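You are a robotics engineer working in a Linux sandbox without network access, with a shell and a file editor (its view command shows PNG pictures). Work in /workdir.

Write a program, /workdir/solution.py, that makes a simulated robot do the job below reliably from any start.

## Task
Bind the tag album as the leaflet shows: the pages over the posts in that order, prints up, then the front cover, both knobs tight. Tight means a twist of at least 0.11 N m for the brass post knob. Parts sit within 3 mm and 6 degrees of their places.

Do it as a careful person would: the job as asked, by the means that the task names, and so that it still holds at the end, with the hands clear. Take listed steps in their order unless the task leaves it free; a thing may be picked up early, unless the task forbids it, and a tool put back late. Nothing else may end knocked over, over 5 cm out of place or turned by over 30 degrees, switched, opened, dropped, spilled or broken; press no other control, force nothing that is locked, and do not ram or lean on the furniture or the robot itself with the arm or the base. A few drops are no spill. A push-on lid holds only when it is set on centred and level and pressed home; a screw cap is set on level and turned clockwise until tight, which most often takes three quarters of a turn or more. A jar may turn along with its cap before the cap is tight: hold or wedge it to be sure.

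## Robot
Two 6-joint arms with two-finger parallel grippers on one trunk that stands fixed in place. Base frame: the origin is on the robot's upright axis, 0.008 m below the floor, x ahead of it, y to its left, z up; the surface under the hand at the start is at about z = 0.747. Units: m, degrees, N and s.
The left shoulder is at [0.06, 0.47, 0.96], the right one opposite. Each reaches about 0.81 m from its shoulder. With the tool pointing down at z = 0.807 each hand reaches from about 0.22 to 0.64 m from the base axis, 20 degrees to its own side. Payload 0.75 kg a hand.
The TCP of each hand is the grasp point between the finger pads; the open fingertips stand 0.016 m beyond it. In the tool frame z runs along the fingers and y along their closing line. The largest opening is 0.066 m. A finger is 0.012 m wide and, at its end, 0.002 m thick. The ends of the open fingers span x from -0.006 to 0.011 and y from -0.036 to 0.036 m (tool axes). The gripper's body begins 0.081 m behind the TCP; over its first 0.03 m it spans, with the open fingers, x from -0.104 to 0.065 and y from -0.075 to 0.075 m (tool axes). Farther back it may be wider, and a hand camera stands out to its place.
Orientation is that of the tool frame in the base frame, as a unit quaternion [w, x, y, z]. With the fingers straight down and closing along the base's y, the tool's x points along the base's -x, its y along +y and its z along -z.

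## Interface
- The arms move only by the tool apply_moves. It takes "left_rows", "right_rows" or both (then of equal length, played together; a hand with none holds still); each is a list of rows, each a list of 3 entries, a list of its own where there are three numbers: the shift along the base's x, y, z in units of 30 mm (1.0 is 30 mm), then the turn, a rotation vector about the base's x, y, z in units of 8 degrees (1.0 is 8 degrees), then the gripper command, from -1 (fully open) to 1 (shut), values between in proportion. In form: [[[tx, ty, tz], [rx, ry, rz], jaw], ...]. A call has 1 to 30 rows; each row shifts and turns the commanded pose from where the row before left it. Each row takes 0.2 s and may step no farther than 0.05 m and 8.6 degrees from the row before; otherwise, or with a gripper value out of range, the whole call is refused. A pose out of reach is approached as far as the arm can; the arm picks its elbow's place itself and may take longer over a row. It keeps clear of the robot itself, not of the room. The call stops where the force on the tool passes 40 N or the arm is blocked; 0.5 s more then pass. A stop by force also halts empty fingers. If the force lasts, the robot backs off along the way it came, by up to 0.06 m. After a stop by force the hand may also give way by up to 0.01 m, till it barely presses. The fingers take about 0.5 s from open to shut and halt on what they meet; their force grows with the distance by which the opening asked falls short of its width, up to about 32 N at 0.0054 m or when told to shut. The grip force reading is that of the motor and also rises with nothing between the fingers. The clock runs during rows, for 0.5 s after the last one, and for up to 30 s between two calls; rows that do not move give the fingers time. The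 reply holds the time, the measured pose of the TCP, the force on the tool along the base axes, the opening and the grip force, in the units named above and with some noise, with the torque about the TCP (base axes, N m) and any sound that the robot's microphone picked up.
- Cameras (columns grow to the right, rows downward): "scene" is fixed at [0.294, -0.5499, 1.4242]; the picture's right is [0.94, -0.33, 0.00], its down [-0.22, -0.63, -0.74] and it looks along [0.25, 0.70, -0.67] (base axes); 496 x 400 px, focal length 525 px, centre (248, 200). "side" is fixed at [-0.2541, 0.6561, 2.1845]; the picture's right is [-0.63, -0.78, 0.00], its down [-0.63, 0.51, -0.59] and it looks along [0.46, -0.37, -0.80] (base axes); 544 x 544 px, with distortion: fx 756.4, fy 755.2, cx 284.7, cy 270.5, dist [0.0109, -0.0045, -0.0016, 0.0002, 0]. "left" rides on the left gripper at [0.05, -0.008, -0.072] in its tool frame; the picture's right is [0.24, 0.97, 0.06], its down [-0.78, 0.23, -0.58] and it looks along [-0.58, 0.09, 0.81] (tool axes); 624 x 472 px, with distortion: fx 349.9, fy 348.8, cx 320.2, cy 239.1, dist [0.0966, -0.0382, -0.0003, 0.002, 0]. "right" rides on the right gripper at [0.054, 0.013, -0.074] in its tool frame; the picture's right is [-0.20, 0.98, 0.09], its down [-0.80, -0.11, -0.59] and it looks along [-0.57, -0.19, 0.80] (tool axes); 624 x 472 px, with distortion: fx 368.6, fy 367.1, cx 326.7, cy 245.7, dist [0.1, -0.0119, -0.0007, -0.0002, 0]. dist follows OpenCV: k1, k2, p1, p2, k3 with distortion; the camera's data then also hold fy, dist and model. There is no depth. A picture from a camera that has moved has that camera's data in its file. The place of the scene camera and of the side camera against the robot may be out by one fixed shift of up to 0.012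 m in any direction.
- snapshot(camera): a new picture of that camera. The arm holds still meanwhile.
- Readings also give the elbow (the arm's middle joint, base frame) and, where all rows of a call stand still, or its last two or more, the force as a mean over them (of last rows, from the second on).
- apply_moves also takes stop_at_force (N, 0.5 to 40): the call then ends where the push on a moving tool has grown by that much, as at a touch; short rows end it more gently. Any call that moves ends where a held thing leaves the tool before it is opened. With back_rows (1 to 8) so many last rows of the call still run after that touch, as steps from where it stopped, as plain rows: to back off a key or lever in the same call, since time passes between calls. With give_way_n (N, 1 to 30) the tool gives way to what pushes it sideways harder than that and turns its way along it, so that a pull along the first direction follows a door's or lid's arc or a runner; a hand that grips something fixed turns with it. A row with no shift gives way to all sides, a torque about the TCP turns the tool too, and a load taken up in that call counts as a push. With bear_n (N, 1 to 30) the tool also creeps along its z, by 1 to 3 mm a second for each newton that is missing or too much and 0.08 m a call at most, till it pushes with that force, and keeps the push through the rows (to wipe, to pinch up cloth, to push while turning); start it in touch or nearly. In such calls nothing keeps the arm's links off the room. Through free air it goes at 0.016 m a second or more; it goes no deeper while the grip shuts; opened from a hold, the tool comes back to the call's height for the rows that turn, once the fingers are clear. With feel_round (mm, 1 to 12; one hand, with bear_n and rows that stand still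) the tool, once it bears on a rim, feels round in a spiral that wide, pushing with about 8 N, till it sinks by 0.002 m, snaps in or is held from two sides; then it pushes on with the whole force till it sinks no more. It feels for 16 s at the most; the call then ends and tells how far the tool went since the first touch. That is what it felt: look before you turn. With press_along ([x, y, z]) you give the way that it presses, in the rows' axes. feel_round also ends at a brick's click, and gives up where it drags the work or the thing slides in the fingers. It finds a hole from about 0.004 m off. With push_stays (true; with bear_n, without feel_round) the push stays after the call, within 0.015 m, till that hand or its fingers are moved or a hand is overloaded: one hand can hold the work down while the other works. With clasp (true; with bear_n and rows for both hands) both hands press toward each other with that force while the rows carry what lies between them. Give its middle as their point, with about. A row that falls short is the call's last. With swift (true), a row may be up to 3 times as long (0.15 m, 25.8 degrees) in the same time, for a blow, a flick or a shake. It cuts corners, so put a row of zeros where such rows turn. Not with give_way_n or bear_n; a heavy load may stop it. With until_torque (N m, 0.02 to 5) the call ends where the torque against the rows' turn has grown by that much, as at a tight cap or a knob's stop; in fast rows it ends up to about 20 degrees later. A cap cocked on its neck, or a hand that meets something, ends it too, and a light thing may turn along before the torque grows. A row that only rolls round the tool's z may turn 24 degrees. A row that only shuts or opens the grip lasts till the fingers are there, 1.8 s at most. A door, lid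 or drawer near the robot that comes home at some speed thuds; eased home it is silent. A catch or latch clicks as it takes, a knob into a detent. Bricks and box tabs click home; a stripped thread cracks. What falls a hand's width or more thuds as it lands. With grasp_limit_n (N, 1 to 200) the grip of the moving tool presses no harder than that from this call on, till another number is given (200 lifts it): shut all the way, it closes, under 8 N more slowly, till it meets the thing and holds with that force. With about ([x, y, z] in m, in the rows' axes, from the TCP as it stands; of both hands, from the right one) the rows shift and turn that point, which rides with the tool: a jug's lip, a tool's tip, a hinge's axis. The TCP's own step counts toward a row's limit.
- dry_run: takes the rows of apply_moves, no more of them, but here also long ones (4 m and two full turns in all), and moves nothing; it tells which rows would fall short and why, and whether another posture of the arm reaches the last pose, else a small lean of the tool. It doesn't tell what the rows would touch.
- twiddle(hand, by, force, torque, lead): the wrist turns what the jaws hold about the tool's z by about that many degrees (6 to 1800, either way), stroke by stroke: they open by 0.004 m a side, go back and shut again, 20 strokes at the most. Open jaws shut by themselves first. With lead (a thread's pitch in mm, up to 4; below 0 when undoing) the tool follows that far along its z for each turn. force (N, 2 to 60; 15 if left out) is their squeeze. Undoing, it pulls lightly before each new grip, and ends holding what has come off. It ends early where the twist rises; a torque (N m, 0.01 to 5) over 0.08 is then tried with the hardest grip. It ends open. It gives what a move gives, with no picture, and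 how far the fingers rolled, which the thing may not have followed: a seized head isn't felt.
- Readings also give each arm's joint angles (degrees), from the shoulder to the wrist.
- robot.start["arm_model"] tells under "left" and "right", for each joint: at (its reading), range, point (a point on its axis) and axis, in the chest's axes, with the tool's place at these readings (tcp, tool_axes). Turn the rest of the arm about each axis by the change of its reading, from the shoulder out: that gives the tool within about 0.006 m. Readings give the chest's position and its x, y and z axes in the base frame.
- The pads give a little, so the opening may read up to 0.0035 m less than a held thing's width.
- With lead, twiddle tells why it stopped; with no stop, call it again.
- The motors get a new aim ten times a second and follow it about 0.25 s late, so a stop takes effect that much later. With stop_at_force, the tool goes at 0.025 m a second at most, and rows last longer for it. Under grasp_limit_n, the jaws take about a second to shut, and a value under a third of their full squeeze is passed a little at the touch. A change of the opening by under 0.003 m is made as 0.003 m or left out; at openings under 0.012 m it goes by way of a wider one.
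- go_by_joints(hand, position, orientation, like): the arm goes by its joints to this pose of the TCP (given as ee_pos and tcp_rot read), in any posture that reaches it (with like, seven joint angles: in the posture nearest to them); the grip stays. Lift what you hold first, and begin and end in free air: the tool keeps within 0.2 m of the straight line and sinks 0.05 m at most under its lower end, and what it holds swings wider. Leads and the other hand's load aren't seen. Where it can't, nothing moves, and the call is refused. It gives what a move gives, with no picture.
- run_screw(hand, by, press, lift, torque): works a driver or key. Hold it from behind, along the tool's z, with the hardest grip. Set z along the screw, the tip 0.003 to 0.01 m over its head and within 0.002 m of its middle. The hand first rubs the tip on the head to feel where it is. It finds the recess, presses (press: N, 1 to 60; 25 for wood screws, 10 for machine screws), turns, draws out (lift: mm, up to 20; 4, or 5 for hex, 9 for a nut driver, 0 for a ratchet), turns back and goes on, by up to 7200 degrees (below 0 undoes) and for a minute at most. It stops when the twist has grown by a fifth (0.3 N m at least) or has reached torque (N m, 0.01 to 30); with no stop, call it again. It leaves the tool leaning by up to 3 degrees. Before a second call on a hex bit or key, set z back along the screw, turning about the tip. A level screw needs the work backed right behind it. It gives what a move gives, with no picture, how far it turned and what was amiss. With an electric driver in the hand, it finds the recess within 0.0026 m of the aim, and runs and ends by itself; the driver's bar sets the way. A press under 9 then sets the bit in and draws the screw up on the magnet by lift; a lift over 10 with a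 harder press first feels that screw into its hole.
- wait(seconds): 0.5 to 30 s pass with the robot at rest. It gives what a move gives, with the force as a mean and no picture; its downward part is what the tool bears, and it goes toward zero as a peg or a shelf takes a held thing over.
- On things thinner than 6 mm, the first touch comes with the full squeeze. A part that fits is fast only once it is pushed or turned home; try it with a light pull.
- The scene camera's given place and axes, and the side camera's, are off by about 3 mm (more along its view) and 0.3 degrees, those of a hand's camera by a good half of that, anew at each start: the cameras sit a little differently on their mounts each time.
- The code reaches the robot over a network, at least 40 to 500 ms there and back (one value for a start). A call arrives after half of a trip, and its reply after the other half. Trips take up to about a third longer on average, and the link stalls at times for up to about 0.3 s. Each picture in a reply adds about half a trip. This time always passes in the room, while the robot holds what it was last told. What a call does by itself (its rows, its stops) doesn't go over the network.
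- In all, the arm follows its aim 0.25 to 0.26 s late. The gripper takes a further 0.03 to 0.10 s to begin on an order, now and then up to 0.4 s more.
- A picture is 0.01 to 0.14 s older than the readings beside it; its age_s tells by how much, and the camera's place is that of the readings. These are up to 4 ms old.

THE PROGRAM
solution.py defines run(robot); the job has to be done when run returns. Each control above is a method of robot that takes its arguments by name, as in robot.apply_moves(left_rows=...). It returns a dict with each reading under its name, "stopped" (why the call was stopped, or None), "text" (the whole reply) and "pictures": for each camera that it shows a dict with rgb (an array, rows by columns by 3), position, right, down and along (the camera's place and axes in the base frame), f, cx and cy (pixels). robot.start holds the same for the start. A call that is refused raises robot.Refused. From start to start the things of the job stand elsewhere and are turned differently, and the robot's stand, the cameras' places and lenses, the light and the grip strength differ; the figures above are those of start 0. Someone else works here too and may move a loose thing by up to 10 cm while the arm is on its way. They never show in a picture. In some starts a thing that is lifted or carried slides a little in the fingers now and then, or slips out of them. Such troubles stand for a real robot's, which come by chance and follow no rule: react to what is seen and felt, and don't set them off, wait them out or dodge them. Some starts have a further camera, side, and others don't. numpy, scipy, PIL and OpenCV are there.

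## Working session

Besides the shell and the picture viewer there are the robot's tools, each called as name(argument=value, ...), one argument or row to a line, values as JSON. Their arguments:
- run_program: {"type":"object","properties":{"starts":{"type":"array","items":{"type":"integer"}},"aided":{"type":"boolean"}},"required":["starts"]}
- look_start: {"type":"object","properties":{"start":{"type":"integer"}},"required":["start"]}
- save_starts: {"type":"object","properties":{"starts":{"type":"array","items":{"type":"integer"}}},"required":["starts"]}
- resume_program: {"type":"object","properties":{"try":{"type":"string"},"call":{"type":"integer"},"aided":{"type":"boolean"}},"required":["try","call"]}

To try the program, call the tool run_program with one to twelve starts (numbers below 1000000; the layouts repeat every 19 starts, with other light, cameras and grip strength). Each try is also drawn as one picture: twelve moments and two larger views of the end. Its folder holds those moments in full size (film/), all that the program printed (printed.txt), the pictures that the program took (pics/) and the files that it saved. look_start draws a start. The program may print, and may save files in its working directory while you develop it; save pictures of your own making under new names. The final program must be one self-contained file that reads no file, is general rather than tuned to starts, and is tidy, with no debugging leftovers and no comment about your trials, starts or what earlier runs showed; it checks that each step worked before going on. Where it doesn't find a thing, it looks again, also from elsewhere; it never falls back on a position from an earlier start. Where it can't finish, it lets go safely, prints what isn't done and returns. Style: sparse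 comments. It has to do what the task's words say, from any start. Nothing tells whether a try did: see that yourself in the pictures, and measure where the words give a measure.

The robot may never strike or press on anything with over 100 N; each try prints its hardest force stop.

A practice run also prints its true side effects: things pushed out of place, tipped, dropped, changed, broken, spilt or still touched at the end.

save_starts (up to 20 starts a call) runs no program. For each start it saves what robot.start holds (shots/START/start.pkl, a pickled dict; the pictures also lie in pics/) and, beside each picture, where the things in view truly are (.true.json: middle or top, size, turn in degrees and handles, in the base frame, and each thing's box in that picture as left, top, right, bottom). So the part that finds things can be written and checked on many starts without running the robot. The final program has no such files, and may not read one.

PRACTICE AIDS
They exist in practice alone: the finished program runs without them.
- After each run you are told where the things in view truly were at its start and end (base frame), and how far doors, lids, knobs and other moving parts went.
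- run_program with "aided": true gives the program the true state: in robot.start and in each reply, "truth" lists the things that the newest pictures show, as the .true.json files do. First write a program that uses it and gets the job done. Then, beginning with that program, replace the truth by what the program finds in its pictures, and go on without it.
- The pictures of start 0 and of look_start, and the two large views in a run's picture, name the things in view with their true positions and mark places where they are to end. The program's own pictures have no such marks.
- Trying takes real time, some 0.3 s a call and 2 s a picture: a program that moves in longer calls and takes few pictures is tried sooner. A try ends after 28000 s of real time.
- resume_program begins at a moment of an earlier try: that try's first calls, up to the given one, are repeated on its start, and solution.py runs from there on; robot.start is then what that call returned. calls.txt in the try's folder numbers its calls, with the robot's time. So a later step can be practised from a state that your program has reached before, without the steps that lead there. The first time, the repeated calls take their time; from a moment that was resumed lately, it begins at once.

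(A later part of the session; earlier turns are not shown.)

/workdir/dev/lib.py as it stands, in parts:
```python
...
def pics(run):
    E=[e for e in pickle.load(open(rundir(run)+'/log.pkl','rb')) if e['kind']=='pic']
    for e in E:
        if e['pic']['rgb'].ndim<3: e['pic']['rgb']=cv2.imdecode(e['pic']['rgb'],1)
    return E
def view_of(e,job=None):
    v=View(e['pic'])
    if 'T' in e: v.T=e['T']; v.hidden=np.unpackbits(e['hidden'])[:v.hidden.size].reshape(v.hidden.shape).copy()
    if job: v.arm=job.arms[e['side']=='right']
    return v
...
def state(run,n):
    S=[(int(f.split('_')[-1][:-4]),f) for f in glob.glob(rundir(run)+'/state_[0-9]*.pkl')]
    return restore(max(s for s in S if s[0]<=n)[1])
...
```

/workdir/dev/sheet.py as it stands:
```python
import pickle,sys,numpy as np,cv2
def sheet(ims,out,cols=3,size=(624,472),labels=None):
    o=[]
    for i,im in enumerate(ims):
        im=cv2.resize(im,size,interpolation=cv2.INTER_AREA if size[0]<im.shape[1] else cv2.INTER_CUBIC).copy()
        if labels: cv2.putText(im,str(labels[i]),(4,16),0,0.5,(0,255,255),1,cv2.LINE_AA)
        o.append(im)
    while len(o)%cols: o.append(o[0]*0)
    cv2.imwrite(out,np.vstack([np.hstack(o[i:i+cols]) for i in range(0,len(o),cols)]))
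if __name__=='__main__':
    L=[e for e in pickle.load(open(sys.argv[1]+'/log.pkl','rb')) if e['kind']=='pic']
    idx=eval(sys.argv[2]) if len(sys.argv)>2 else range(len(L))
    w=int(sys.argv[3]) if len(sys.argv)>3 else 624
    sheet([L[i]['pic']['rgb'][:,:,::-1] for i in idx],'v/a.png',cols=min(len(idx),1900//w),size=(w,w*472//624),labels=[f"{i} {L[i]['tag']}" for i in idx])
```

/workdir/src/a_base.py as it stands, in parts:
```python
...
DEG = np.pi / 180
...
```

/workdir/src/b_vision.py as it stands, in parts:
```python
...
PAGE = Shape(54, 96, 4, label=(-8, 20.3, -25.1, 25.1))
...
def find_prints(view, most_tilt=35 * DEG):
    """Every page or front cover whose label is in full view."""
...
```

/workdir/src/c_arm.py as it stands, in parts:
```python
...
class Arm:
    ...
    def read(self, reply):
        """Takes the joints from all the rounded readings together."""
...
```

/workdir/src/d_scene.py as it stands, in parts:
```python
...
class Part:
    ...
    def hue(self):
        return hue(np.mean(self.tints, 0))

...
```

```bash
cd /workdir && cat src/b_vision.py src/d_scene.py
```

```text
# ---------------------------------------------------------------- the parts' proportions
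# Lengths are nominal; the common scale of the parts is measured at each start.
# A part's frame lies in the middle of its top face, with the holes toward -x.

HUES = {'blue': -113, 'purple': -64, 'pink': -13, 'red': 23, 'orange': 57, 'yellow': 83, 'green': 170}
HOLES = np.array([[-18.5, 31, 0], [-18.5, -31, 0]]) * MM
HOLE_R, POST_R, POST_H = 3.3 * MM, 2.5 * MM, 44.3 * MM
TAB, INK = 7.5 * MM, 0.4 * MM
RIM, PRINT, BORE = range(3)


def outline(x0, x1, y0, y1, step):
    """Points round a rectangle, and their outward normals."""
    corners = np.array([[x0, y0, 0], [x1, y0, 0], [x1, y1, 0], [x0, y1, 0]])
    P, N = [], []
    for a, b in zip(corners, np.roll(corners, -1, 0)):
        n = int(norm(b - a) / step)
        P.append(a + (b - a) * ((np.arange(n) + 1) / (n + 1))[:, None])
        N.append(np.tile(np.cross(unit(b - a), Z), (n, 1)))
    return corners, np.vstack(P), np.vstack(N)


class Shape:
    """Edges of a flat part; every normal points away from the part's own colour."""

    def __init__(self, width, length, thick, label=None, clover=None):
        self.half = np.array([width, length]) * MM / 2
        self.thick = thick * MM
        self.layered = label is not None and clover is None
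        w, l = self.half
        self.body = np.array(list(itertools.product((-w, w), (-l, l + TAB * self.layered), (0, -self.thick))))
        _, P, N = outline(-w, w, -l, l, 2.5 * MM)
        edges = [(P, N, RIM)]
        face = np.array(list(itertools.product(np.linspace(-w + 4 * MM, w - 3 * MM, 8),
                                               np.linspace(-l + 4 * MM, l - 4 * MM, 14), [0])))
        plain = norm(face[:, None] - HOLES).min(1) > 6 * MM
        self.label = None
        if label is not None:
            box = np.array(label) * MM
            self.label, P, N = outline(*box, 2 * MM)
            edges.append((P, -N, PRINT))
            self.white = (P - N * 3.5 * MM)[::2]
            plain &= ~np.all((face[:, :2] > box[::2] - 2 * MM) & (face[:, :2] < box[1::2] + 2 * MM), 1)
            edges += [(h + ring(12) * HOLE_R, -ring(12), BORE) for h in HOLES]
        if clover is not None:
            middle = np.r_[clover, 0] * MM
            plain &= norm(face - middle) > 11 * MM
            for d in ring(4):
                arc = ring(12)[ring(12) @ d > 0.3]
                edges.append((middle + d * 5.3 * MM + arc * 3.95 * MM, -arc, PRINT))
        self.face = face[plain]
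        self.P = np.vstack([e[0] for e in edges])
        self.N = np.vstack([e[1] for e in edges])
        self.kind = np.concatenate([np.full(len(e[0]), e[2]) for e in edges])


PAGE = Shape(54, 96, 4, label=(-8, 20.3, -25.1, 25.1))
FRONT = Shape(56, 98, 5, label=(-10, 24.3, 0.9, 23.1), clover=(7.1, -20))
BACK = Shape(55.2, 97, 5)


def turned(*profile):
    return np.vstack([ring(24) * r + Z * z for r, z in profile])


def post_bodies(base, top=POST_H):
    return [h + turned((POST_R, base), (POST_R, top - 1.2 * MM), (1.4 * MM, top)) for h in HOLES]


KNOB = SimpleNamespace(half=np.full(2, 8.2 * MM), thick=14 * MM,
                       body=turned((6.6, -14), (8.2, -12.4), (8.2, -2.4), (6.8, 0)) * MM)


# ---------------------------------------------------------------- pictures

def slack(across, up, tilt, turn):
    """How far a fit may stray from its guess, in mm and degrees."""
    return np.array([across * MM, across * MM, up * MM, tilt * DEG, tilt * DEG, turn * DEG])


FREE = slack(20, 20, 15, 15)


class View:
    def __init__(self, pic):
        self.rgb = np.ascontiguousarray(pic['rgb'])
        self.img = cv2.GaussianBlur(self.rgb.astype(np.float32), (0, 0), 0.6)
        self.size = np.array(self.rgb.shape[1::-1])
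        self.f = np.array([pic['f'], pic.get('fy', pic['f'])])
        self.c = np.array([pic['cx'], pic['cy']]) - 0.5
        self.dist = np.array(pic.get('dist', np.zeros(5)), float)
        self.K = np.array([[self.f[0], 0, self.c[0]], [0, self.f[1], self.c[1]], [0, 0, 1]])
        axes = Rotation.from_matrix(np.c_[pic['right'], pic['down'], pic['along']]).as_matrix()
        self.T = pose(axes, pic['position'])
        self.hidden = np.zeros(self.rgb.shape[:2], np.uint8)
        r, g, b = cv2.split(self.img + 3)
        self.brass = np.maximum(1 - b / np.minimum((r + g) / 2, 1.35 * np.minimum(r, g)), 0.1)

    def pix(self, P):
        """Pixels of points that are given in the camera's frame."""
        n = np.clip(P[..., :2] / np.maximum(P[..., 2:], 1e-4), -20, 20)
        x, y = n[..., 0], n[..., 1]
        r = np.minimum(x * x + y * y, 1.6)
        k1, k2, p1, p2, k3 = self.dist
        bend = np.stack([2 * p1 * x * y + p2 * (r + 2 * x * x), p1 * (r + 2 * y * y) + 2 * p2 * x * y], -1)
        return (n * (1 + r * (k1 + r * (k2 + r * k3)))[..., None] + bend) * self.f + self.c

    def rays(self, uv):
        n = cv2.undistortPoints(np.asarray(uv, float).reshape(-1, 1, 2), self.K, self.dist)[:, 0]
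        return np.c_[n, np.ones(len(n))]

    def sample(self, uv, img=None):
        img = self.img if img is None else img
        grid = uv.reshape(uv.shape[0], -1, 2).astype(np.float32)
        got = cv2.remap(img, grid, None, cv2.INTER_LINEAR, borderMode=cv2.BORDER_REPLICATE)
        return got.reshape(uv.shape[:-1] + img.shape[2:])

    def shows(self, uv, hidden=None):
        inside = np.all((uv > 3) & (uv < self.size - 4), -1)
        ij = np.clip(np.rint(uv), 0, self.size - 1).astype(int)
        return inside & ((self.hidden if hidden is None else hidden)[ij[..., 1], ij[..., 0]] == 0)

    def blot(self, mask, P, margin):
        hull = cv2.convexHull(np.rint(self.pix(P)).astype(np.int32))
        cv2.fillConvexPoly(mask, hull, 1)
        cv2.polylines(mask, [hull], True, 1, 2 * int(margin) + 1)


def tint(rgb):
    """Two colour ratios that shade leaves alone, and the log brightness."""
    L = np.log(np.asarray(rgb, np.float32) + 8)
    return np.stack([L[..., 0] - L[..., 1], (L[..., 0] + L[..., 1]) / 2 - L[..., 2], L.mean(-1)], -1)


def hue(tone):
    return np.arctan2(tone[..., 1], tone[..., 0])


def likeness(rgb, colour):
    a, b = tint(rgb), tint(colour)
    spread = 0.08 + 0.15 * norm(b[..., :2])
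    d = (norm(a[..., :2] - b[..., :2]) / spread) ** 2 + ((a[..., 2] - b[..., 2]) / 0.3) ** 2
    return 1 / (1 + d * d / 4)


def peak(values, at):
    """Sub-sample places of the row maxima next to the given indices."""
    rows = np.arange(len(values))
    at = np.clip(at, 1, values.shape[1] - 2)
    for _ in range(2):
        step = np.argmax([values[rows, at], values[rows, at - 1], values[rows, at + 1]], 0)
        at = np.clip(at + np.array([0, -1, 1])[step], 1, values.shape[1] - 2)
    a, b, c = values[rows, at - 1], values[rows, at], values[rows, at + 1]
    return at + np.clip((a - c) / np.minimum(2 * (a - 2 * b + c), -1e-9), -0.5, 0.5)


def seek_edges(view, uv, normal, reach, colour):
    """How far along each normal the colour ends, and how clearly."""
    step = max(0.5, reach / 12)
    t = np.arange(-int(reach / step) - 5, int(reach / step) + 6) * step
    line = uv[:, None] + t[:, None] * normal[:, None]
    side = normal[:, None, ::-1] * [1.3, -1.3]
    profile = (view.sample(line - side) + view.sample(line) + view.sample(line + side)) / 3
    slope = norm(gaussian_filter1d(profile, 1.2, axis=1, order=1)) / (np.mean(colour) + 20)
    like = likeness(profile, colour)
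    inner, outer = np.roll(like, 4, 1), np.roll(like, -4, 1)
    score = slope / (slope + 0.06) * (0.03 + inner) * (1.25 - outer) * view.shows(line)
    score[:, :5] = score[:, -5:] = 0
    at = np.argmax(score / (1 + (t / reach) ** 2), 1)
    return t[0] + peak(slope, at) * step, score[np.arange(len(at)), at]


def edge_rows(view, T, P, N, along):
    """Pixels, picture normals and pose derivatives of edge points."""
    C = apply(T, P)
    uv = view.pix(C)
    D = np.stack([(view.pix(C + T[:3, k] * 1e-5) - uv) / 1e-5 for k in range(3)], -1)
    normal = unit(np.einsum('nij,nj->ni', D, along))[:, ::-1] * [1, -1]
    G = np.einsum('ni,nij->nj', normal, D)
    sign = np.sign(np.sum(G * N, 1))[:, None]
    return uv, normal * sign, np.c_[G, np.cross(P, G)] * sign


class Fit:
    """A flat part's pose in a camera's frame, fitted to its edges."""

    def __init__(self, view, shape, T, reaches=(14, 8, 5, 3, 2.5), posts=0.0, loose=FREE):
        self.shape, self.T, self.good, self.share, self.count = shape, T, False, 0.0, 0
        self.white = self.tint = None
        prior = np.diag(1 / loose ** 2)
        for reach in reaches:
            eye = inv(self.T)[:3, 3]
            hidden = view.hidden
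            if posts:
                hidden = hidden.copy()
                for P in post_bodies(0, posts):
                    view.blot(hidden, apply(self.T, P), 3)
            face = view.pix(apply(self.T, shape.face))
            face = face[view.shows(face, hidden)]
            if eye[2] < 8 * MM or len(face) < 6:
                return
            self.colour = np.median(view.sample(face), 0)
            P, N = shape.P.copy(), shape.N
            walled = (shape.kind != PRINT) & (np.sum((eye - P) * N, 1) > 0)
            trust = np.where(walled & (shape.layered | (shape.kind == BORE)), 0.3, 1.0)
            if not shape.layered:
                P[walled & (shape.kind == RIM), 2] = -shape.thick
            uv, normal, J = edge_rows(view, self.T, P, N, np.cross(Z, N))
            seen = view.shows(uv, hidden)
            if reach > 6:
                seen &= shape.kind != BORE
            if seen.sum() < 25:
                return
            J, kind = J[seen], shape.kind[seen]
            gap, clear = seek_edges(view, uv[seen], normal[seen], reach, self.colour)
            weight = trust[seen] * np.minimum(clear / 0.25, 1)
            back, d = untwist(inv(self.T) @ T), np.zeros(6)
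            for width in (1, 0.6, 0.35, 0.25):
                w = weight / (1 + ((gap - J @ d) / (reach * width)) ** 2) ** 2 * (2.5 / reach) ** 2
                self.info = J.T @ (J * w[:, None])
                d = np.linalg.solve(self.info + prior, J.T @ (w * gap) + prior @ back)
            self.T = self.T @ twist(d)
        hit = (np.abs(gap - J @ d) < 1.2) & (clear > 0.08)
        self.count, self.share, self.shown = int(hit.sum()), hit.mean(), seen.mean()
        shares = [hit[kind == k].mean() for k in (RIM, PRINT) if np.sum(kind == k) > 12]
        self.good = self.count >= 40 and self.share > 0.6 and min(shares, default=0) > 0.45
        if shape.label is not None:
            white = view.pix(apply(self.T, shape.white))
            white = white[view.shows(white, hidden)]
            if len(white) > 5:
                self.white = np.median(view.sample(white), 0)
                self.tint = tint(self.colour * 200 / (self.white + 1)) - tint([200, 200, 200])


def quads(channel, least):
    """Four-cornered bright patches of a one-channel picture, at many thresholds."""
    found = []
    low, high = np.percentile(channel, [3, 99.9])
    for level in np.linspace(low, high, 26)[1:-1]:
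        contours, tree = cv2.findContours((channel > level).astype(np.uint8), cv2.RETR_CCOMP, cv2.CHAIN_APPROX_SIMPLE)
        for contour, links in zip(contours, tree[0] if contours else ()):
            if links[3] >= 0 or len(contour) < 4:
                continue
            area = cv2.contourArea(contour)
            if not least < area < channel.size / 4:
                continue
            hull = cv2.convexHull(contour)
            if len(hull) < 4 or area < 0.75 * cv2.contourArea(hull):
                continue
            quad = cv2.approxPolyN(hull.astype(np.float32), 4).reshape(-1, 2)
            if len(quad) == 4 and cv2.contourArea(hull) > 0.88 * cv2.contourArea(quad):
                if cv2.contourArea(quad, True) > 0:
                    quad = quad[::-1]
                if all(norm(quad[:, None] - other).min(1).max() > 2 + 0.04 * area ** 0.5 for other in found):
                    found.append(quad.astype(float))
    return found


def quad_poses(view, quad, corners):
    rays = view.rays(quad)[:, :2]
    for k in range(4):
        n, turns, places, errors = cv2.solvePnPGeneric(corners, np.roll(rays, k, 0), np.eye(3), None,
                                                       flags=cv2.SOLVEPNP_IPPE)
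        for turn, place, error in zip(turns, places, np.ravel(errors)):
            if error * view.f[0] < 1.5 + 0.01 * norm(quad[0] - quad[2]):
                yield pose(rot(turn.ravel()), place.ravel())


def find_prints(view, most_tilt=35 * DEG):
    """Every page or front cover whose label is in full view."""
    fits = []
    for quad in quads(np.sqrt(view.img.min(2)), 150):
        if not view.shows(quad.mean(0)):
            continue
        for shape in (PAGE, FRONT):
            for T in quad_poses(view, quad, shape.label):
                if tilt_of(view.T @ T) > most_tilt or T[2, 3] > 0.6:
                    continue
                face = view.pix(apply(T, shape.face))
                face = face[view.shows(face)]
                if len(face) < 15:
                    continue
                colours = view.sample(face)
                colour = np.median(colours, 0)
                white = np.median(view.sample(view.pix(apply(T, shape.white))), 0)
                if likeness(colours, colour).mean() > 0.55 and np.min(colour / (white + 1)) < 0.88:
                    fits.append(Fit(view, shape, T, (7, 5, 3, 2.5)))
    kept = []
    for fit in sorted((f for f in fits if f.good and f.white is not None), key=lambda f: -f.share):
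        if all(norm(unit(fit.T[:3, 3]) - unit(k.T[:3, 3])) * k.T[2, 3] > 20 * MM for k in kept):
            kept.append(fit)
    return kept


def silhouette(view, T, body):
    """Evenly spaced points on a convex body's outline, with their outward and tangent directions."""
    uv = view.pix(apply(T, body))
    hull = cv2.convexHull(uv.astype(np.float32), returnPoints=False).ravel()
    loop = np.r_[hull, hull[0]]
    run = np.r_[0, np.cumsum(norm(np.diff(uv[loop], axis=0)))]
    at = np.linspace(0, run[-1], 48, endpoint=False)
    P = np.stack([np.interp(at, run, column) for column in body[loop].T], 1)
    return P, P - body.mean(0), np.roll(P, -1, 0) - np.roll(P, 1, 0)


class BrassFit:
    """The pose of brass bodies in the base frame, fitted to their outlines in one or more views."""

    def __init__(self, views, bodies, T, loose, reaches=(12, 8, 5, 3, 3)):
        self.T, self.good, self.share = T, False, 0.0
        prior = np.diag(1 / np.r_[loose, 0.5] ** 2)
        for reach in reaches:
            rows = [self.edges(view, body, reach) for view in views for body in bodies]
            J, gap, drop, seen = (np.concatenate(column) for column in zip(*rows))
            back, d = np.r_[untwist(inv(self.T) @ T), 0], np.zeros(7)
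            for width in (1, 0.6, 0.35, 0.3):
                w = seen * np.clip(drop / 0.25, 0, 1) ** 2 / (1 + ((gap - J @ d) / (reach * width)) ** 2) ** 2 / reach
                d = np.linalg.solve(J.T @ (J * w[:, None]) + prior, J.T @ (w * gap) + prior @ back)
            self.T = self.T @ twist(d[:6])
        hit = seen & (np.abs(gap - J @ d) < 1.3) & (drop > 0.07)
        hits, shown = (x.reshape(len(views), len(bodies), -1).sum((0, 2)) for x in (hit, seen))
        self.hits, self.share, self.swell = hits, hits.sum() / max(shown.sum(), 1), d[6]
        self.good = hits.min() >= 12 and self.share > 0.4 and abs(self.swell) < 2.5

    def edges(self, view, body, reach):
        T = inv(view.T) @ self.T
        uv, normal, J = edge_rows(view, T, *silhouette(view, T, body))
        t = np.arange(-reach - 2, reach + 2.1, 0.5)
        line = uv[:, None] + t[:, None] * normal[:, None]
        brass = view.sample(line, view.brass)
        drop = -7 * gaussian_filter1d(brass, 1.5, axis=1, order=1) * view.shows(line)
        drop *= np.clip(np.roll(brass, 4, 1) * 5 - 1.6, 0.2, 1)
        at = np.argmax(drop / (1 + (t / reach) ** 2), 1)
        seen = view.shows(uv) & (apply(T, body)[:, 2].min() > 0.01)
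        return np.c_[J, np.ones(len(J))], t[0] + peak(drop, at) * 0.5, drop[np.arange(len(at)), at], seen


def brass_spots(view):
    """Rays, in the base frame, to the middles of small brass-coloured patches, with the patches' sizes."""
    spots = []
    for level in (0.8, 0.72, 0.64, 0.56, 0.48, 0.4):
        _, _, stats, middles = cv2.connectedComponentsWithStats(((view.brass > level) & (view.hidden == 0)).astype(np.uint8))
        for area, uv in zip(stats[1:, cv2.CC_STAT_AREA], middles[1:]):
            if 20 < area < 5000:
                spots = [s for s in spots if norm(s[0] - uv) > 4] + [(uv, area)]
    spots.sort(key=lambda s: -s[1])
    return [(view.T[:3, :3] @ view.rays(uv)[0], area / view.f[0] ** 2) for uv, area in spots[:40]]


def brass_share(view, P):
    """How much of the patch that these points span is brass-coloured."""
    mask = np.zeros_like(view.hidden)
    view.blot(mask, apply(inv(view.T), P), 0)
    return np.sum((view.brass > 0.5) & (mask > view.hidden)) / max(mask.sum(), 1)


def drawings(view, middle):
    """Places and colours of the drawings on a sheet that leans back about this point."""
    grain, up = 1.5 * MM, np.array([0.59, 0, 0.81])
    rows, columns = np.mgrid[-170:170, -260:260] * grain
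    uv = view.pix(apply(inv(view.T), middle - columns[..., None] * Y - rows[..., None] * up))
    sheet = view.sample(uv) + 1
    paper = cv2.morphologyEx(cv2.blur(sheet, (5, 5)), cv2.MORPH_CLOSE, np.ones((45, 45)))
    sheet = sheet / cv2.blur(paper, (15, 15))
    ink = ((cv2.blur(sheet, (3, 3)).min(2) < 0.78) & view.shows(uv)).astype(np.uint8)
    ink = cv2.morphologyEx(ink, cv2.MORPH_CLOSE, np.ones((3, 3)))
    ink = cv2.morphologyEx(ink, cv2.MORPH_OPEN, np.ones((3, 3)))
    _, labels, stats, middles = cv2.connectedComponentsWithStats(ink)
    places, tones = [], []
    for k, (_, top, width, height, area) in enumerate(stats):
        if 250 < area < 2500 and max(width, height) < 75:
            upper = slice(top, top + height * 2 // 5)
            tints = tint(200 * sheet[upper][labels[upper] == k])[:, :2]
            places.append(middles[k] * grain)
            tones.append(np.median(tints[norm(tints) >= np.median(norm(tints))], 0))
    return np.array(places), np.array(tones)


def page_order(view, middle, hues):
    """Indices of these hues in the order of the leaflet's steps 2 to 8, if the picture shows them all."""
    places, tones = drawings(view, middle)
    cells = np.array([divmod(step, 4) for step in range(1, 8)])
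    best, order = 40 * DEG, None
    for first, last in itertools.permutations(places, 2):
        across = (last - first) / 3
        if not (0.065 < across[0] < 0.14 and abs(across[1]) < 0.03):
            continue
        expected = first + (cells - [1, 0]) @ [across[::-1] * [-0.9, 0.9], across]
        gaps = norm(expected[:, None] - places)
        shown = tones[gaps.argmin(1)]
        if gaps.min(1).max() < 0.3 * across[0] and norm(shown).min() > 0.2:
            misses = np.abs(wrap(hue(shown)[:, None] - hues))
            steps, pages = linear_sum_assignment(misses ** 2)
            if misses[steps, pages].max() < best:
                best, order = misses[steps, pages].max(), pages
    return order


# ---------------------------------------------------------------- the parts' places and the calibration

LEVEL = [0, 1, 2, 5]
FIRST_LOOK = shift(0.54, -0.28, 0.76)


def adjoint(T):
    A = np.zeros((6, 6))
    A[:3, :3] = A[3:, 3:] = T[:3, :3]
    A[:3, 3:] = np.cross(T[:3, 3], T[:3, :3].T).T
    return A


def scaled(T, factor):
    return pose(T[:3, :3], T[:3, 3] * factor)


def levelled(T):
    return flat(T[:3, 3], yaw_of(T))


def fit_weights(fit):
    """Square root of a fit's information, allowing for some play in the camera's place."""
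    A = adjoint(inv(fit.T)) * np.repeat([0.2 * MM, 0.07 * DEG], 3)
    return np.linalg.cholesky(np.linalg.inv(1.5 * np.linalg.inv(fit.info + np.eye(6)) + A @ A.T)).T


class Part:
    def __init__(self, shape, T, name=None):
        self.shape, self.T, self.name, self.lost = shape, FIRST_LOOK if T is None else T, name, T is None
        self.tints, self.sights, self.snags = [], [], []

    @property
    def hue(self):
        return hue(np.mean(self.tints, 0))

    def resembles(self, fit):
        if fit.shape is not self.shape or self.shape is not PAGE or fit.tint is None:
            return fit.shape is self.shape
        return abs(wrap(hue(fit.tint) - self.hue)) < 15 * DEG


class Scene:
    def __init__(self, arms):
        self.arms, self.scale, self.parts, self.sightings = arms, 1.0, [], []

    def placed(self, view, fit):
        return view.T @ scaled(fit.T, self.scale)

    def seen(self, view, T):
        return scaled(inv(view.T) @ T, 1 / self.scale)

    def resting(self, view, fit, z=None):
        """The level pose, at height z if that is known, that suits a fit best."""
        T = self.placed(view, fit)
        level = flat(np.r_[T[:2, 3], T[2, 3] if z is None else z], yaw_of(T))
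        free, L, d = LEVEL if z is None else [0, 1, 5], fit_weights(fit), np.zeros(6)
        d[free] = np.linalg.lstsq(L[:, free], L @ untwist(inv(level) @ T), rcond=None)[0]
        return level @ twist(d)

    def note(self, arm, view, fits):
        """Adds the parts in a picture to the calibration."""
        for fit in fits:
            T = self.placed(view, fit)
            if fit.share < 0.75 or norm(fit.T[:3, 3]) > 0.45 or tilt_of(T) > 12 * DEG:
                continue
            same = [p for p in self.parts if p.resembles(fit) and norm(p.T[:2, 3] - T[:2, 3]) < 0.06
                    and abs(wrap(yaw_of(p.T) - yaw_of(T))) < 15 * DEG]
            if not same:
                same = [Part(fit.shape, levelled(T))]
                self.parts += same
            same[0].tints.append(fit.tint)
            self.sightings.append((arm, arm.q, same[0], fit.T, fit_weights(fit)))
        self.adjust()

    def adjust(self):
        """Fits joint offsets, camera mounts, the parts' scale and their places to all sightings."""
        spread = np.r_[np.array([1, 0.7, 0.7, 3, 2, 2]) * DEG, np.full(3, 2 * MM), np.full(3, 0.2 * DEG)]
        spread = np.r_[spread, spread, 0.05, np.ones(4 * len(self.parts))]
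        for width in (100, 30, 10, 5, 4):
            H = np.diag(1 / spread ** 2)
            now = [np.r_[arm.offset, arm.mount_error] for arm in self.arms]
            g = -H @ np.r_[now[0], now[1], self.scale - 1, np.zeros(4 * len(self.parts))]
            self.misfits = []
            for arm, q, part, T, L in self.sightings:
                F, J, P = arm.chain(q + arm.offset)
                camera = F @ arm.eye()
                a, k = 12 * self.arms.index(arm), 25 + 4 * self.parts.index(part)
                A = np.zeros((6, len(g)))
                A[:, a:a + 6] = adjoint(inv(part.T)) @ np.vstack([np.cross(P, J[3:].T).T, J[3:]])
                A[:, a + 6:a + 12] = adjoint(inv(part.T) @ camera)
                A[:3, 24] = T[:3, :3].T @ T[:3, 3]
                A[LEVEL, range(k, k + 4)] = -1
                miss, A = L @ untwist(inv(camera @ scaled(T, self.scale)) @ part.T), L @ A
                weight = 1 / (1 + miss @ miss / width ** 2)
                H += weight * A.T @ A
                g += weight * A.T @ miss
                self.misfits.append(norm(miss))
            d = np.linalg.solve(H, g)
            for arm, step in zip(self.arms, d[:24].reshape(2, 12)):
                arm.offset, arm.mount_error = arm.offset + step[:6], arm.mount_error + step[6:]
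            self.scale += d[24]
            for part, step in zip(self.parts, d[25:].reshape(-1, 4)):
                part.T = part.T @ flat(step[:3], step[3])
        self.doubt = np.sqrt(np.diag(np.linalg.inv(H)))[:24].reshape(2, 12)
```

```bash
cd /workdir && cat dev/hooks.py dev/lib.py dev/show.py dev/ed.py; ls runs/025_start1 | head -30
```

```text
# ================================================================ development hooks
import pickle, time, traceback
np.set_printoptions(precision=2, suppress=True, linewidth=200)
LOG = []; NOTES = []; TRACE = open('trace.txt', 'w')
U = slack(1, 1, 1, 1)
class Spy:
    def __init__(s, robot):
        s.robot, s.start, s.Refused, s.n, s.last, s.truth = robot, robot.start, robot.Refused, 0, robot.start, []
        globals()['SPY'] = s
    def __getattr__(s, name):
        def call(**kw):
            r = getattr(s.robot, name)(**kw); s.n += 1
            if 'clock' in r and 'left_ee_pos' in r: s.last = r
            s.reply = r
            if name == 'snapshot': s.truth = r.get('truth') or []
            if name != 'snapshot': LOG.append(dict(kind=name, n=s.n, r={a: b for a, b in r.items() if a != 'pictures'}))
            if r.get('stopped') or 'sound' in r.get('text', ''): note('!!', str(r.get('stopped'))[:90], [l[:60] for l in r['text'].split('\n') if 'sound' in l])
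            return r
        return call
def note(*a):
    t = f'{SPY.n} ' + ' '.join(map(str, a)); NOTES.append(t); print(t, file=TRACE, flush=True)
def say(*a): print('  ', SPY.n, *a, file=TRACE, flush=True)
_look = Arm.look
def look(self, tag=None):
    v = _look(self)
    tag = tag or '/'.join([f.name for f in traceback.extract_stack() if f.name != 'wrapped'][-3:-1])
    pic = dict(self.robot.reply['pictures'][self.side]); pic['rgb'] = cv2.imencode('.png', pic['rgb'])[1]
    LOG.append(dict(kind='pic', n=self.robot.n, side=self.side, cam=self.side, tag=f'{self.robot.n} {tag}', q=self.q.copy(), T=v.T.copy(), hand=self.at(), eye=self.eye(), hidden=np.packbits(v.hidden), pic=pic, truth=self.robot.reply.get('truth'), width=self.width, held=self.held if self.load else None, album=None if JOB is None or JOB.album.T is None else JOB.album.T.copy()))
    return v
Arm.look = look; JOB = None
Arm.__getstate__ = lambda s: {k: v for k, v in s.__dict__.items() if k != 'robot'}
View.__getstate__ = lambda s: {k: v for k, v in s.__dict__.items() if k not in ('img', 'brass', 'rgb')}
def save(): pickle.dump(LOG, open('log.pkl', 'wb'))
def true(name): return [t for t in SPY.truth if name in t['name']]
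def tr(name): return [(t['centre'], t.get('yaw'), t.get('tilt')) for t in true(name)]
def key(part): return part.name.split()[1]
def after(cls, name, f):
    g = getattr(cls, name)
    def wrapped(self, *a, **k):
        n = SPY.n; r = g(self, *a, **k); f(self, r, SPY.n - n, *a, **k); return r
    setattr(cls, name, wrapped)
def P6(T): return f'{T[:3, 3] / MM} yaw {yaw_of(T) / DEG:.1f} tilt {tilt_of(T) / DEG:.1f}'
after(Arm, 'aim', lambda s, r, n, *a, **k: say('aim calls', n, r / [MM, MM, DEG]))
after(Arm, 'swing', lambda s, r, n, point, z, *a, **k: say('swing miss %.1f' % ((r - z) / MM), 'z %.1f' % (r / MM), *a))
after(Arm, 'roll', lambda s, r, n, *a, **k: say('roll q6 %.0f lag %.2f T %.2f' % (s.q[5] / DEG, (s.command - s.q)[5] / DEG, s.torque), s.tips() / MM, SPY.last[s.side + '_wrist_force'][2], s.width))
after(Bench, 'spot', lambda s, r, n, part, view: say('spot', view.arm.side, part.name, r and P6(part.T), tr(key(part))))
after(Hands, 'in_hand', lambda s, r, n, arm, view: say('in_hand', r, arm.width, arm.held[:3, 3] / MM, 'up', arm.held[:2, 2] / DEG, P6(arm.load.T), tr(key(arm.load))))
after(Job, 'see_posts', lambda s, r, n, *a: say('posts calls', n, P6(s.album.T), BrassFit.last, tr('back')))
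after(Job, 'turn_knob', lambda s, r, n, arm, *a: (note if r else say)('twist %.3f idle %.3f' % (r, np.median(s.idle_torques)), arm.side[0]))
after(Job, 'holds', lambda s, r, *a: note('holds', r))
after(Job, 'start_thread', lambda s, r, n, arm, point, z: say('start', r, n, 'depth %.1f' % ((z - apply(arm.at(), point)[2]) / MM)))
after(BrassFit, '__init__', lambda s, *a, **k: setattr(BrassFit, 'last', (s.hits, round(float(s.share), 2), round(float(s.swell), 1))))
_init = Trouble.__init__
def init(s, *a):
    _init(s, *a)
    if 'a pose is out' not in a[0] or not any(f.name == 'can' for f in traceback.extract_stack()): note('TROUBLE', a[0][:70], [f.name for f in traceback.extract_stack() if f.name != 'wrapped'][-4:-1])
Trouble.__init__ = init
class _P(pickle.Pickler):
    def persistent_id(s, o):
        for k in ('PAGE', 'FRONT', 'BACK', 'KNOB', 'Arm', 'Scene', 'Part', 'Job', 'Shape', 'Fit', 'View'):
            if o is globals().get(k, _P): return k
        if isinstance(o, Spy): return 'robot'
def keep(job, k):
    _P(open(f'state_{SPY.n}.pkl', 'wb')).dump((k, job))
def restore(path, robot):
    u = pickle.Unpickler(open(path, 'rb')); u.persistent_load = lambda k: robot if k == 'robot' else globals()[k]
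    got = u.load(); k, job = got if isinstance(got, tuple) else (None, got)
    for arm in job.arms: arm.robot = robot
    return k, job
def drive(job, first=0, last=99):
    globals()['JOB'] = job; marks = []
    try:
        for k, (name, *step) in enumerate(job.steps()):
            if first <= k <= last:
                keep(job, k); print(f'== {k} {name} call {SPY.n} clock {SPY.last["clock"]}', file=TRACE); marks.append(SPY.n)
                job.attempt(*step)
                if k == 0: note('cal', [np.round(a.offset / DEG, 1).tolist() for a in job.arms], 'misfit', np.percentile(job.scene.misfits, [50, 100]), len(job.scene.misfits), 's %.3f' % job.scale)
                if k == 1: note(''.join(key(p)[:2] for p in job.pages))
        note('DONE')
    except Trouble as e:
        note('GAVE UP', e)
    finally:
        save(); TRACE.flush(); print('marks', marks, 'clock', SPY.last['clock']); print('\n'.join(NOTES[:2] + NOTES[2:][-12:]))
import pickle,sys,time,json,glob
sys.path.insert(0,'/workdir/dev')
from sheet import sheet
for _f in sorted(glob.glob('/workdir/src/[a-z]_*.py')): exec(compile(open(_f).read(),_f,'exec'))
np.set_printoptions(precision=2,suppress=True,linewidth=220)
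U=slack(1,1,1,1)
def draw(im,view,T,P,col=(0,255,255),k=1):
    for u in (view.pix(apply(T,P))+.5)*k-.5:
        if np.abs(u).max()<5000: cv2.circle(im,tuple(np.rint(u*16).astype(int)),12,col,-1,cv2.LINE_AA,4)
def truth(s):
    T={}
    for f in glob.glob(f'/workdir/shots/{s}/pics/*.true.json'):
        for t in json.load(open(f))['things']: T[(t['name'],tuple(t['centre']))]=t
    return list(T.values())
def rundir(run): return glob.glob(f'/workdir/runs/{run}*')[0]
def pics(run):
    E=[e for e in pickle.load(open(rundir(run)+'/log.pkl','rb')) if e['kind']=='pic']
    for e in E:
        if e['pic']['rgb'].ndim<3: e['pic']['rgb']=cv2.imdecode(e['pic']['rgb'],1)
    return E
def view_of(e,job=None):
    v=View(e['pic'])
    if 'T' in e: v.T=e['T']; v.hidden=np.unpackbits(e['hidden'])[:v.hidden.size].reshape(v.hidden.shape).copy()
    if job: v.arm=job.arms[e['side']=='right']
    return v
def restore(path):
    u=pickle.Unpickler(open(path,'rb')); u.persistent_load=lambda k:None if k=='robot' else globals()[k]
    g=u.load(); return g[1] if isinstance(g,tuple) else g
def state(run,n):
    S=[(int(f.split('_')[-1][:-4]),f) for f in glob.glob(rundir(run)+'/state_[0-9]*.pkl')]
    return restore(max(s for s in S if s[0]<=n)[1])
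def P6(T): return f'{T[:3, 3] / MM} yaw {yaw_of(T) / DEG:.1f} tilt {tilt_of(T) / DEG:.1f}'
exec(open('/workdir/dev/lib.py').read())
A=pics(sys.argv[1]); want=eval(sys.argv[2]); w=int(sys.argv[3]) if len(sys.argv)>3 else 474
E=[e for e in A if e['n'] in want]
sheet([e['pic']['rgb'][:,:,::-1] for e in E],'/workdir/v/a.png',min(len(E),1900//w),(w,w*472//624),[e['tag'] for e in E])
for e in E:
    if len(sys.argv)>4: print(e['tag'],'tips',apply(e['hand'],Z*TIP)/MM,e['width'],[(t['name'][:10],t['centre'],t.get('yaw'),t.get('tilt')) for t in e['truth'] or [] if any(k in t['name'] for k in sys.argv[4:])])
import glob,re
def where(a):
    F=[p for p in sorted(glob.glob('/workdir/src/[a-z]_*.py')) if a in open(p).read()]
    assert len(F)==1,(a,F); return F[0]
def sub(a,b,p=None):
    p=p or where(a); s=open(p).read(); assert s.count(a)==1,(p,a,s.count(a)); open(p,'w').write(s.replace(a,b))
def method(name,text,p=None):
    """replace a def (method or function) by text"""
    p=p or where(f'def {name}('); L=open(p).read().split('\n')
    i=next(k for k,l in enumerate(L) if l.strip().startswith(f'def {name}(')); ind=len(L[i])-len(L[i].lstrip()); j=i+1
    while j<len(L) and (not L[j].strip() or len(L[j])-len(L[j].lstrip())>ind): j+=1
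    while not L[j-1].strip(): j-=1
    new=text.strip('\n').split('\n') if text.strip() else []
    if not new: j+=1+(ind==0)
    open(p,'w').write('\n'.join(L[:i]+new+L[j:]))
calls.txt
film
film.png
log.pkl
pics
printed.txt
solution.py
state_278.pkl
state_480.pkl
state_752.pkl
state_771.pkl
trace.txt
```

```bash
cd /workdir && awk '$1>=690 || /^==/' runs/025_start1/trace.txt | cut -c1-170 | grep -v "aim calls" | head -120
```

```text
== 10 screwing the first knob on call 278 clock 427.9
== 11 screwing the second knob on call 480 clock 682.1
   691 roll q6 -112 lag 0.11 T 0.04 [ 315.94 -209.56  780.25] 12.0 0.015
   692 roll q6 -74 lag 0.51 T 0.02 [ 316.31 -208.93  780.29] 10.6 0.015
   693 roll q6 -36 lag -0.06 T 0.02 [ 317.47 -209.04  779.92] 10.3 0.015
   694 roll q6 2 lag 0.04 T -0.00 [ 318.06 -209.74  779.87] 8.0 0.015
   695 roll q6 40 lag -0.17 T -0.00 [ 318.26 -210.63  779.67] 9.0 0.015
   696 roll q6 78 lag 0.01 T 0.04 [ 317.9  -211.16  779.52] 8.9 0.015
   697 roll q6 116 lag 0.61 T 0.05 [ 317.21 -211.76  779.39] 10.1 0.015
   698 roll q6 150 lag 0.25 T 0.03 [ 316.26 -211.11  779.11] 10.2 0.015
   699 roll q6 150 lag -0.60 T -0.04 [ 316.63 -210.82  778.94] 15.6 0.015
   701 twist 0.000 idle 0.022 r
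   702 swing miss 2.8 z 803.0
   703 roll q6 -150 lag -0.60 T 0.05 [ 322.24 -201.62  803.45] -1.8 0.066
   704 spot right the back cover [ 299.16 -179.92  744.1 ] yaw 61.4 tilt 0.0 [([0.298, -0.177, 0.762], 60.0, 0)]
   709 swing miss -1.9 z 782.3 True
   712 roll q6 -113 lag 0.14 T -0.02 [ 316.73 -209.29  782.15] 14.3 0.0151
   713 roll q6 -75 lag 0.35 T -0.01 [ 316.71 -209.38  781.97] 15.0 0.0151
   714 roll q6 -37 lag 0.12 T -0.01 [ 316.55 -209.51  781.84] 13.8 0.0151
   715 roll q6 1 lag 0.07 T 0.01 [ 316.62 -209.59  781.66] 12.7 0.0151
   716 roll q6 39 lag 0.49 T 0.07 [ 316.56 -209.52  781.68] 13.4 0.0151
   717 roll q6 77 lag 0.63 T 0.17 [ 316.85 -209.36  781.31] 10.9 0.0151
   719 roll q6 84 lag -0.03 T 0.03 [ 316.7  -209.14  779.04] 11.6 0.0151
   720 roll q6 91 lag 0.16 T 0.13 [ 316.79 -209.03  778.92] 14.9 0.0151
   721 roll q6 98 lag 0.09 T 0.06 [ 316.84 -208.83  778.99] 14.6 0.0151
   722 roll q6 105 lag 0.29 T 0.10 [ 316.89 -208.67  778.92] 13.6 0.0151
   723 roll q6 112 lag 0.17 T 0.11 [ 317.08 -208.53  778.92] 15.1 0.0151
   724 roll q6 112 lag -1.00 T 0.00 [ 317.08 -208.47  778.84] 13.1 0.0151
726 twist 0.115 idle 0.021 r
   727 swing miss 2.4 z 802.6
   728 roll q6 -149 lag -1.18 T 0.01 [ 323.03 -201.69  803.61] -1.8 0.066
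   729 spot right the back cover [ 302.38 -177.04  743.39] yaw 54.8 tilt 0.0 [([0.302, -0.176, 0.762], 53.0, 0)]
   731 swing miss -2.3 z 781.9 True
   734 roll q6 -143 lag 0.23 T 0.03 [ 315.89 -209.95  779.  ] 14.5 0.0153
   735 roll q6 -136 lag 0.23 T 0.08 [ 315.88 -209.85  778.95] 14.8 0.0153
   736 roll q6 -129 lag -0.09 T 0.04 [ 315.9  -209.81  778.85] 14.0 0.0153
   737 roll q6 -91 lag 0.51 T 0.07 [ 316.19 -209.44  778.71] 13.8 0.0153
   738 roll q6 -53 lag 0.32 T 0.09 [ 316.69 -209.28  778.49] 13.9 0.0151
   739 roll q6 -15 lag -0.28 T 0.10 [ 317.12 -209.22  778.46] 12.3 0.0151
   741 roll q6 -8 lag 0.05 T 0.07 [ 317.23 -209.16  778.43] 19.3 0.0151
   742 roll q6 -0 lag -0.14 T 0.05 [ 317.29 -209.22  778.22] 19.3 0.0151
   743 roll q6 6 lag 0.18 T 0.05 [ 317.33 -209.1   778.27] 20.2 0.0151
   744 roll q6 44 lag 0.12 T 0.09 [ 317.4  -209.46  778.33] 20.7 0.0151
   745 roll q6 82 lag 0.35 T 0.08 [ 317.26 -209.59  778.27] 18.0 0.0151
   746 roll q6 119 lag 1.65 T 0.34 [ 316.98 -208.28  778.25] 16.6 0.015
   748 roll q6 125 lag 1.34 T 0.38 [ 316.96 -207.37  778.03] 17.9 0.0151
   749 roll q6 131 lag 1.56 T 0.40 [ 317.28 -206.77  778.26] 18.0 0.0151
   750 roll q6 132 lag 0.04 T 0.07 [ 317.23 -206.78  778.25] 17.6 0.0151
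752 twist 0.350 idle 0.025 r
== 12 checking the first knob call 752 clock 1042.6
   755 spot right the back cover [ 322.37 -178.49  743.47] yaw 26.6 tilt 0.0 [([0.32, -0.177, 0.762], 26.0, 0)]
   758 spot right the back cover [ 321.93 -178.46  743.83] yaw 26.8 tilt 0.0 [([0.32, -0.177, 0.762], 26.0, 0)]
   761 swing miss 0.1 z 784.3 True
   764 roll q6 -144 lag 0.37 T 0.10 [ 291.66 -160.8   784.06] 13.3 0.0151
   765 roll q6 -137 lag 0.30 T 0.12 [ 291.59 -160.74  783.93] 13.9 0.0151
   766 roll q6 -130 lag 0.51 T 0.17 [ 291.48 -160.67  783.56] 14.0 0.0151
   767 roll q6 -123 lag 0.52 T 0.16 [ 291.47 -160.64  783.07] 13.6 0.0153
   768 roll q6 -116 lag 0.98 T 0.21 [ 291.55 -160.47  782.89] 12.2 0.0151
   769 roll q6 -116 lag -0.20 T 0.02 [ 291.71 -160.43  782.91] 13.2 0.0151
771 twist 0.152 idle 0.025 r
== 13 clearing the hands call 771 clock 1068.0
773 DONE
```

```bash
cd /workdir && awk '($1>=195 && $1<=260)' runs/024_start2/trace.txt | cut -c1-170 | grep -v "aim calls" | head -70; python3 dev/show.py 024_start2 "range(198,216)" 474
```

```text
   195 swing miss -0.8 z 785.4 True
   196 in_hand True 0.0559 [-2.38  0.03  8.54] up [-9.27  0.13] [307.51  -2.1  789.8 ] yaw -89.9 tilt 1.1 [([0.313, 0.0, 0.788], -90.0, 1)]
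   201 spot right the pink page False [([0.314, 0.002, 0.767], -91.0, 0)]
   203 spot right the pink page False [([0.314, 0.002, 0.767], -91.0, 0)]
   205 spot right the pink page False [([0.314, 0.002, 0.767], -91.0, 0)]
205 TROUBLE the pink page is not where it was ['attempt', 'bind', 'inspect']
   207 spot right the pink page False [([0.314, 0.002, 0.767], -91.0, 0)]
   210 spot left the pink page [308.05   1.5  770.08] yaw -90.3 tilt 0.0 [([0.314, 0.002, 0.767], -91.0, 0)]
   213 spot right the pink page False [([0.314, 0.002, 0.767], -91.0, 0)]
   215 spot right the pink page False [([0.314, 0.002, 0.767], -91.0, 0)]
   217 spot right the pink page False [([0.314, 0.002, 0.767], -91.0, 0)]
217 TROUBLE the pink page is not where it was ['attempt', 'bind', 'inspect']
   219 spot right the pink page False [([0.314, 0.002, 0.767], -91.0, 0)]
   222 spot left the pink page [307.77   1.73 770.2 ] yaw -90.3 tilt 0.0 [([0.314, 0.002, 0.767], -91.0, 0)]
   225 spot right the pink page False [([0.314, 0.002, 0.767], -91.0, 0)]
   227 spot right the pink page False [([0.314, 0.002, 0.767], -91.0, 0)]
   229 spot right the pink page False [([0.314, 0.002, 0.767], -91.0, 0)]
229 TROUBLE the pink page is not where it was ['attempt', 'bind', 'inspect']
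   231 spot right the pink page False [([0.314, 0.002, 0.767], -91.0, 0)]
   234 spot left the pink page [307.93   1.54 770.31] yaw -90.3 tilt 0.0 [([0.314, 0.002, 0.767], -91.0, 0)]
   237 spot right the pink page False [([0.314, 0.002, 0.767], -91.0, 0)]
   239 spot right the pink page False [([0.314, 0.002, 0.767], -91.0, 0)]
   241 spot right the pink page False [([0.314, 0.002, 0.767], -91.0, 0)]
241 TROUBLE the pink page is not where it was ['attempt', 'bind', 'inspect']
   243 spot right the pink page False [([0.314, 0.002, 0.767], -91.0, 0)]
   246 spot left the pink page [307.99   1.53 770.3 ] yaw -90.3 tilt 0.0 [([0.314, 0.002, 0.767], -91.0, 0)]
   249 spot right the pink page False [([0.314, 0.002, 0.767], -91.0, 0)]
   251 spot right the pink page [308.71   0.33 769.22] yaw -90.1 tilt 0.0 [([0.314, 0.002, 0.767], -91.0, 0)]
   253 spot left the purple page [598.2   89.64 760.82] yaw 71.6 tilt 0.0 [([0.596, 0.09, 0.759], 71.0, 0)]
   256 spot left the purple page [598.47  89.26 760.52] yaw 71.6 tilt 0.0 [([0.596, 0.09, 0.759], 71.0, 0)]
   257 swing miss -1.3 z 753.0 True
```

View /workdir/v/a.png

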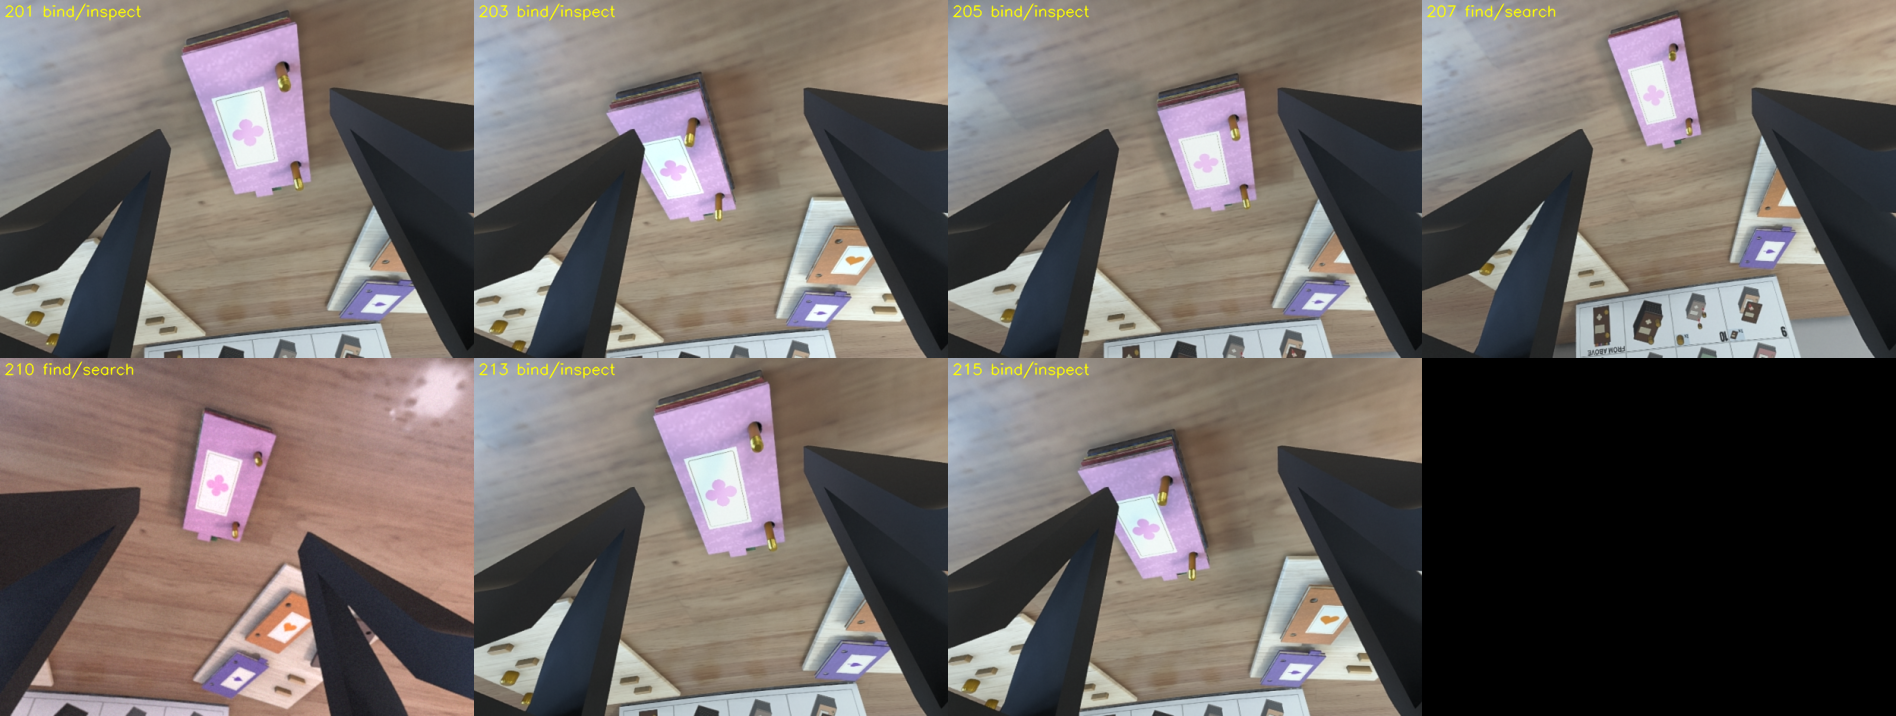

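```bash
cd /workdir && cat > dev/t28.py <<'E'
exec(open('/workdir/dev/lib.py').read())
run='024_start2'; job=state(run,200); A=pics(run)
for p in job.pages: print(p.name, round(p.hue/DEG), np.round([hue(t)/DEG for t in p.tints]), np.mean(p.tints,0))
for e in A:
    if e['n'] in (196,201,203,205,207,210,251):
        v=view_of(e,job)
        print(e['n'],e['side'],[(f.shape is PAGE,round(f.share,2),round(float(hue(f.tint)/DEG)),f.colour,f.white) for f in find_prints(v)])
E
python3 dev/t28.py
```

```text
the blue page -117 [-117. -116. -117. -116. -116. -118.] [-0.33 -0.66 -0.7 ]
the yellow page 82 [82. 81. 82. 82. 82.] [ 0.08  0.58 -0.42]
the red page 19 [19. 17. 19. 18. 20. 19.] [ 0.66  0.23 -0.74]
the green page 174 [177. 180. 173. 170. 173.] [-0.36  0.03 -0.78]
the pink page -16 [-14. -17. -15. -15. -20.] [ 0.25 -0.07 -0.27]
the purple page -70 [-67. -73. -71. -67. -73.] [ 0.16 -0.46 -0.65]
the orange page 53 [53. 55. 53. 51. 52. 55. 55.] [ 0.42  0.56 -0.56]
196 right []
201 right [(True, np.float64(0.98), -76, array([129.33, 123.02, 184.25], dtype=float32), array([230.  , 239.77, 240.31], dtype=float32)), (True, np.float64(0.94), -35, array([205.37, 172.91, 219.77], dtype=float32), array([238.28, 245.88, 245.05], dtype=float32))]
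203 right [(True, np.float64(1.0), 51, array([193.87, 154.13, 123.06], dtype=float32), array([235.04, 251.14, 250.35], dtype=float32)), (True, np.float64(0.96), -77, array([138.31, 131.9 , 196.74], dtype=float32), array([243.8 , 252.81, 253.44], dtype=float32)), (True, np.float64(0.93), -39, array([205.11, 174.79, 228.36], dtype=float32), array([243.17, 254.82, 254.64], dtype=float32))]
205 right [(True, np.float64(0.98), -75, array([127.16, 120.65, 180.67], dtype=float32), array([226.26, 235.55, 237.38], dtype=float32)), (True, np.float64(0.95), -37, array([206.48, 174.4 , 221.06], dtype=float32), array([236.29, 242.17, 240.32], dtype=float32)), (False, np.float64(0.63), 10, array([171.49, 181.08, 187.36], dtype=float32), array([193.09, 205.98, 212.48], dtype=float32))]
207 right [(True, np.float64(1.0), -73, array([120.53, 110.98, 175.34], dtype=float32), array([227.54, 236.74, 237.46], dtype=float32)), (True, np.float64(0.9), -37, array([210.48, 176.72, 224.03], dtype=float32), array([238.94, 244.19, 242.54], dtype=float32))]
210 left [(True, np.float64(0.98), 52, array([208.49, 132.63,  97.57], dtype=float32), array([254.09, 238.7 , 239.16], dtype=float32)), (True, np.float64(0.97), -73, array([120.83,  98.42, 166.47], dtype=float32), array([243.25, 227.23, 232.56], dtype=float32)), (True, np.float64(0.95), -22, array([211.08, 150.42, 201.33], dtype=float32), array([254.01, 244.25, 249.54], dtype=float32))]
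251 right [(True, np.float64(0.95), -76, array([131.94, 125.65, 187.58], dtype=float32), array([232.88, 242.84, 243.59], dtype=float32)), (True, np.float64(0.95), 50, array([182.79, 145.54, 117.06], dtype=float32), array([222.85, 239.56, 238.81], dtype=float32)), (True, np.float64(0.93), -35, array([195.04, 165.95, 216.89], dtype=float32), array([231.21, 247.05, 246.09], dtype=float32))]
```

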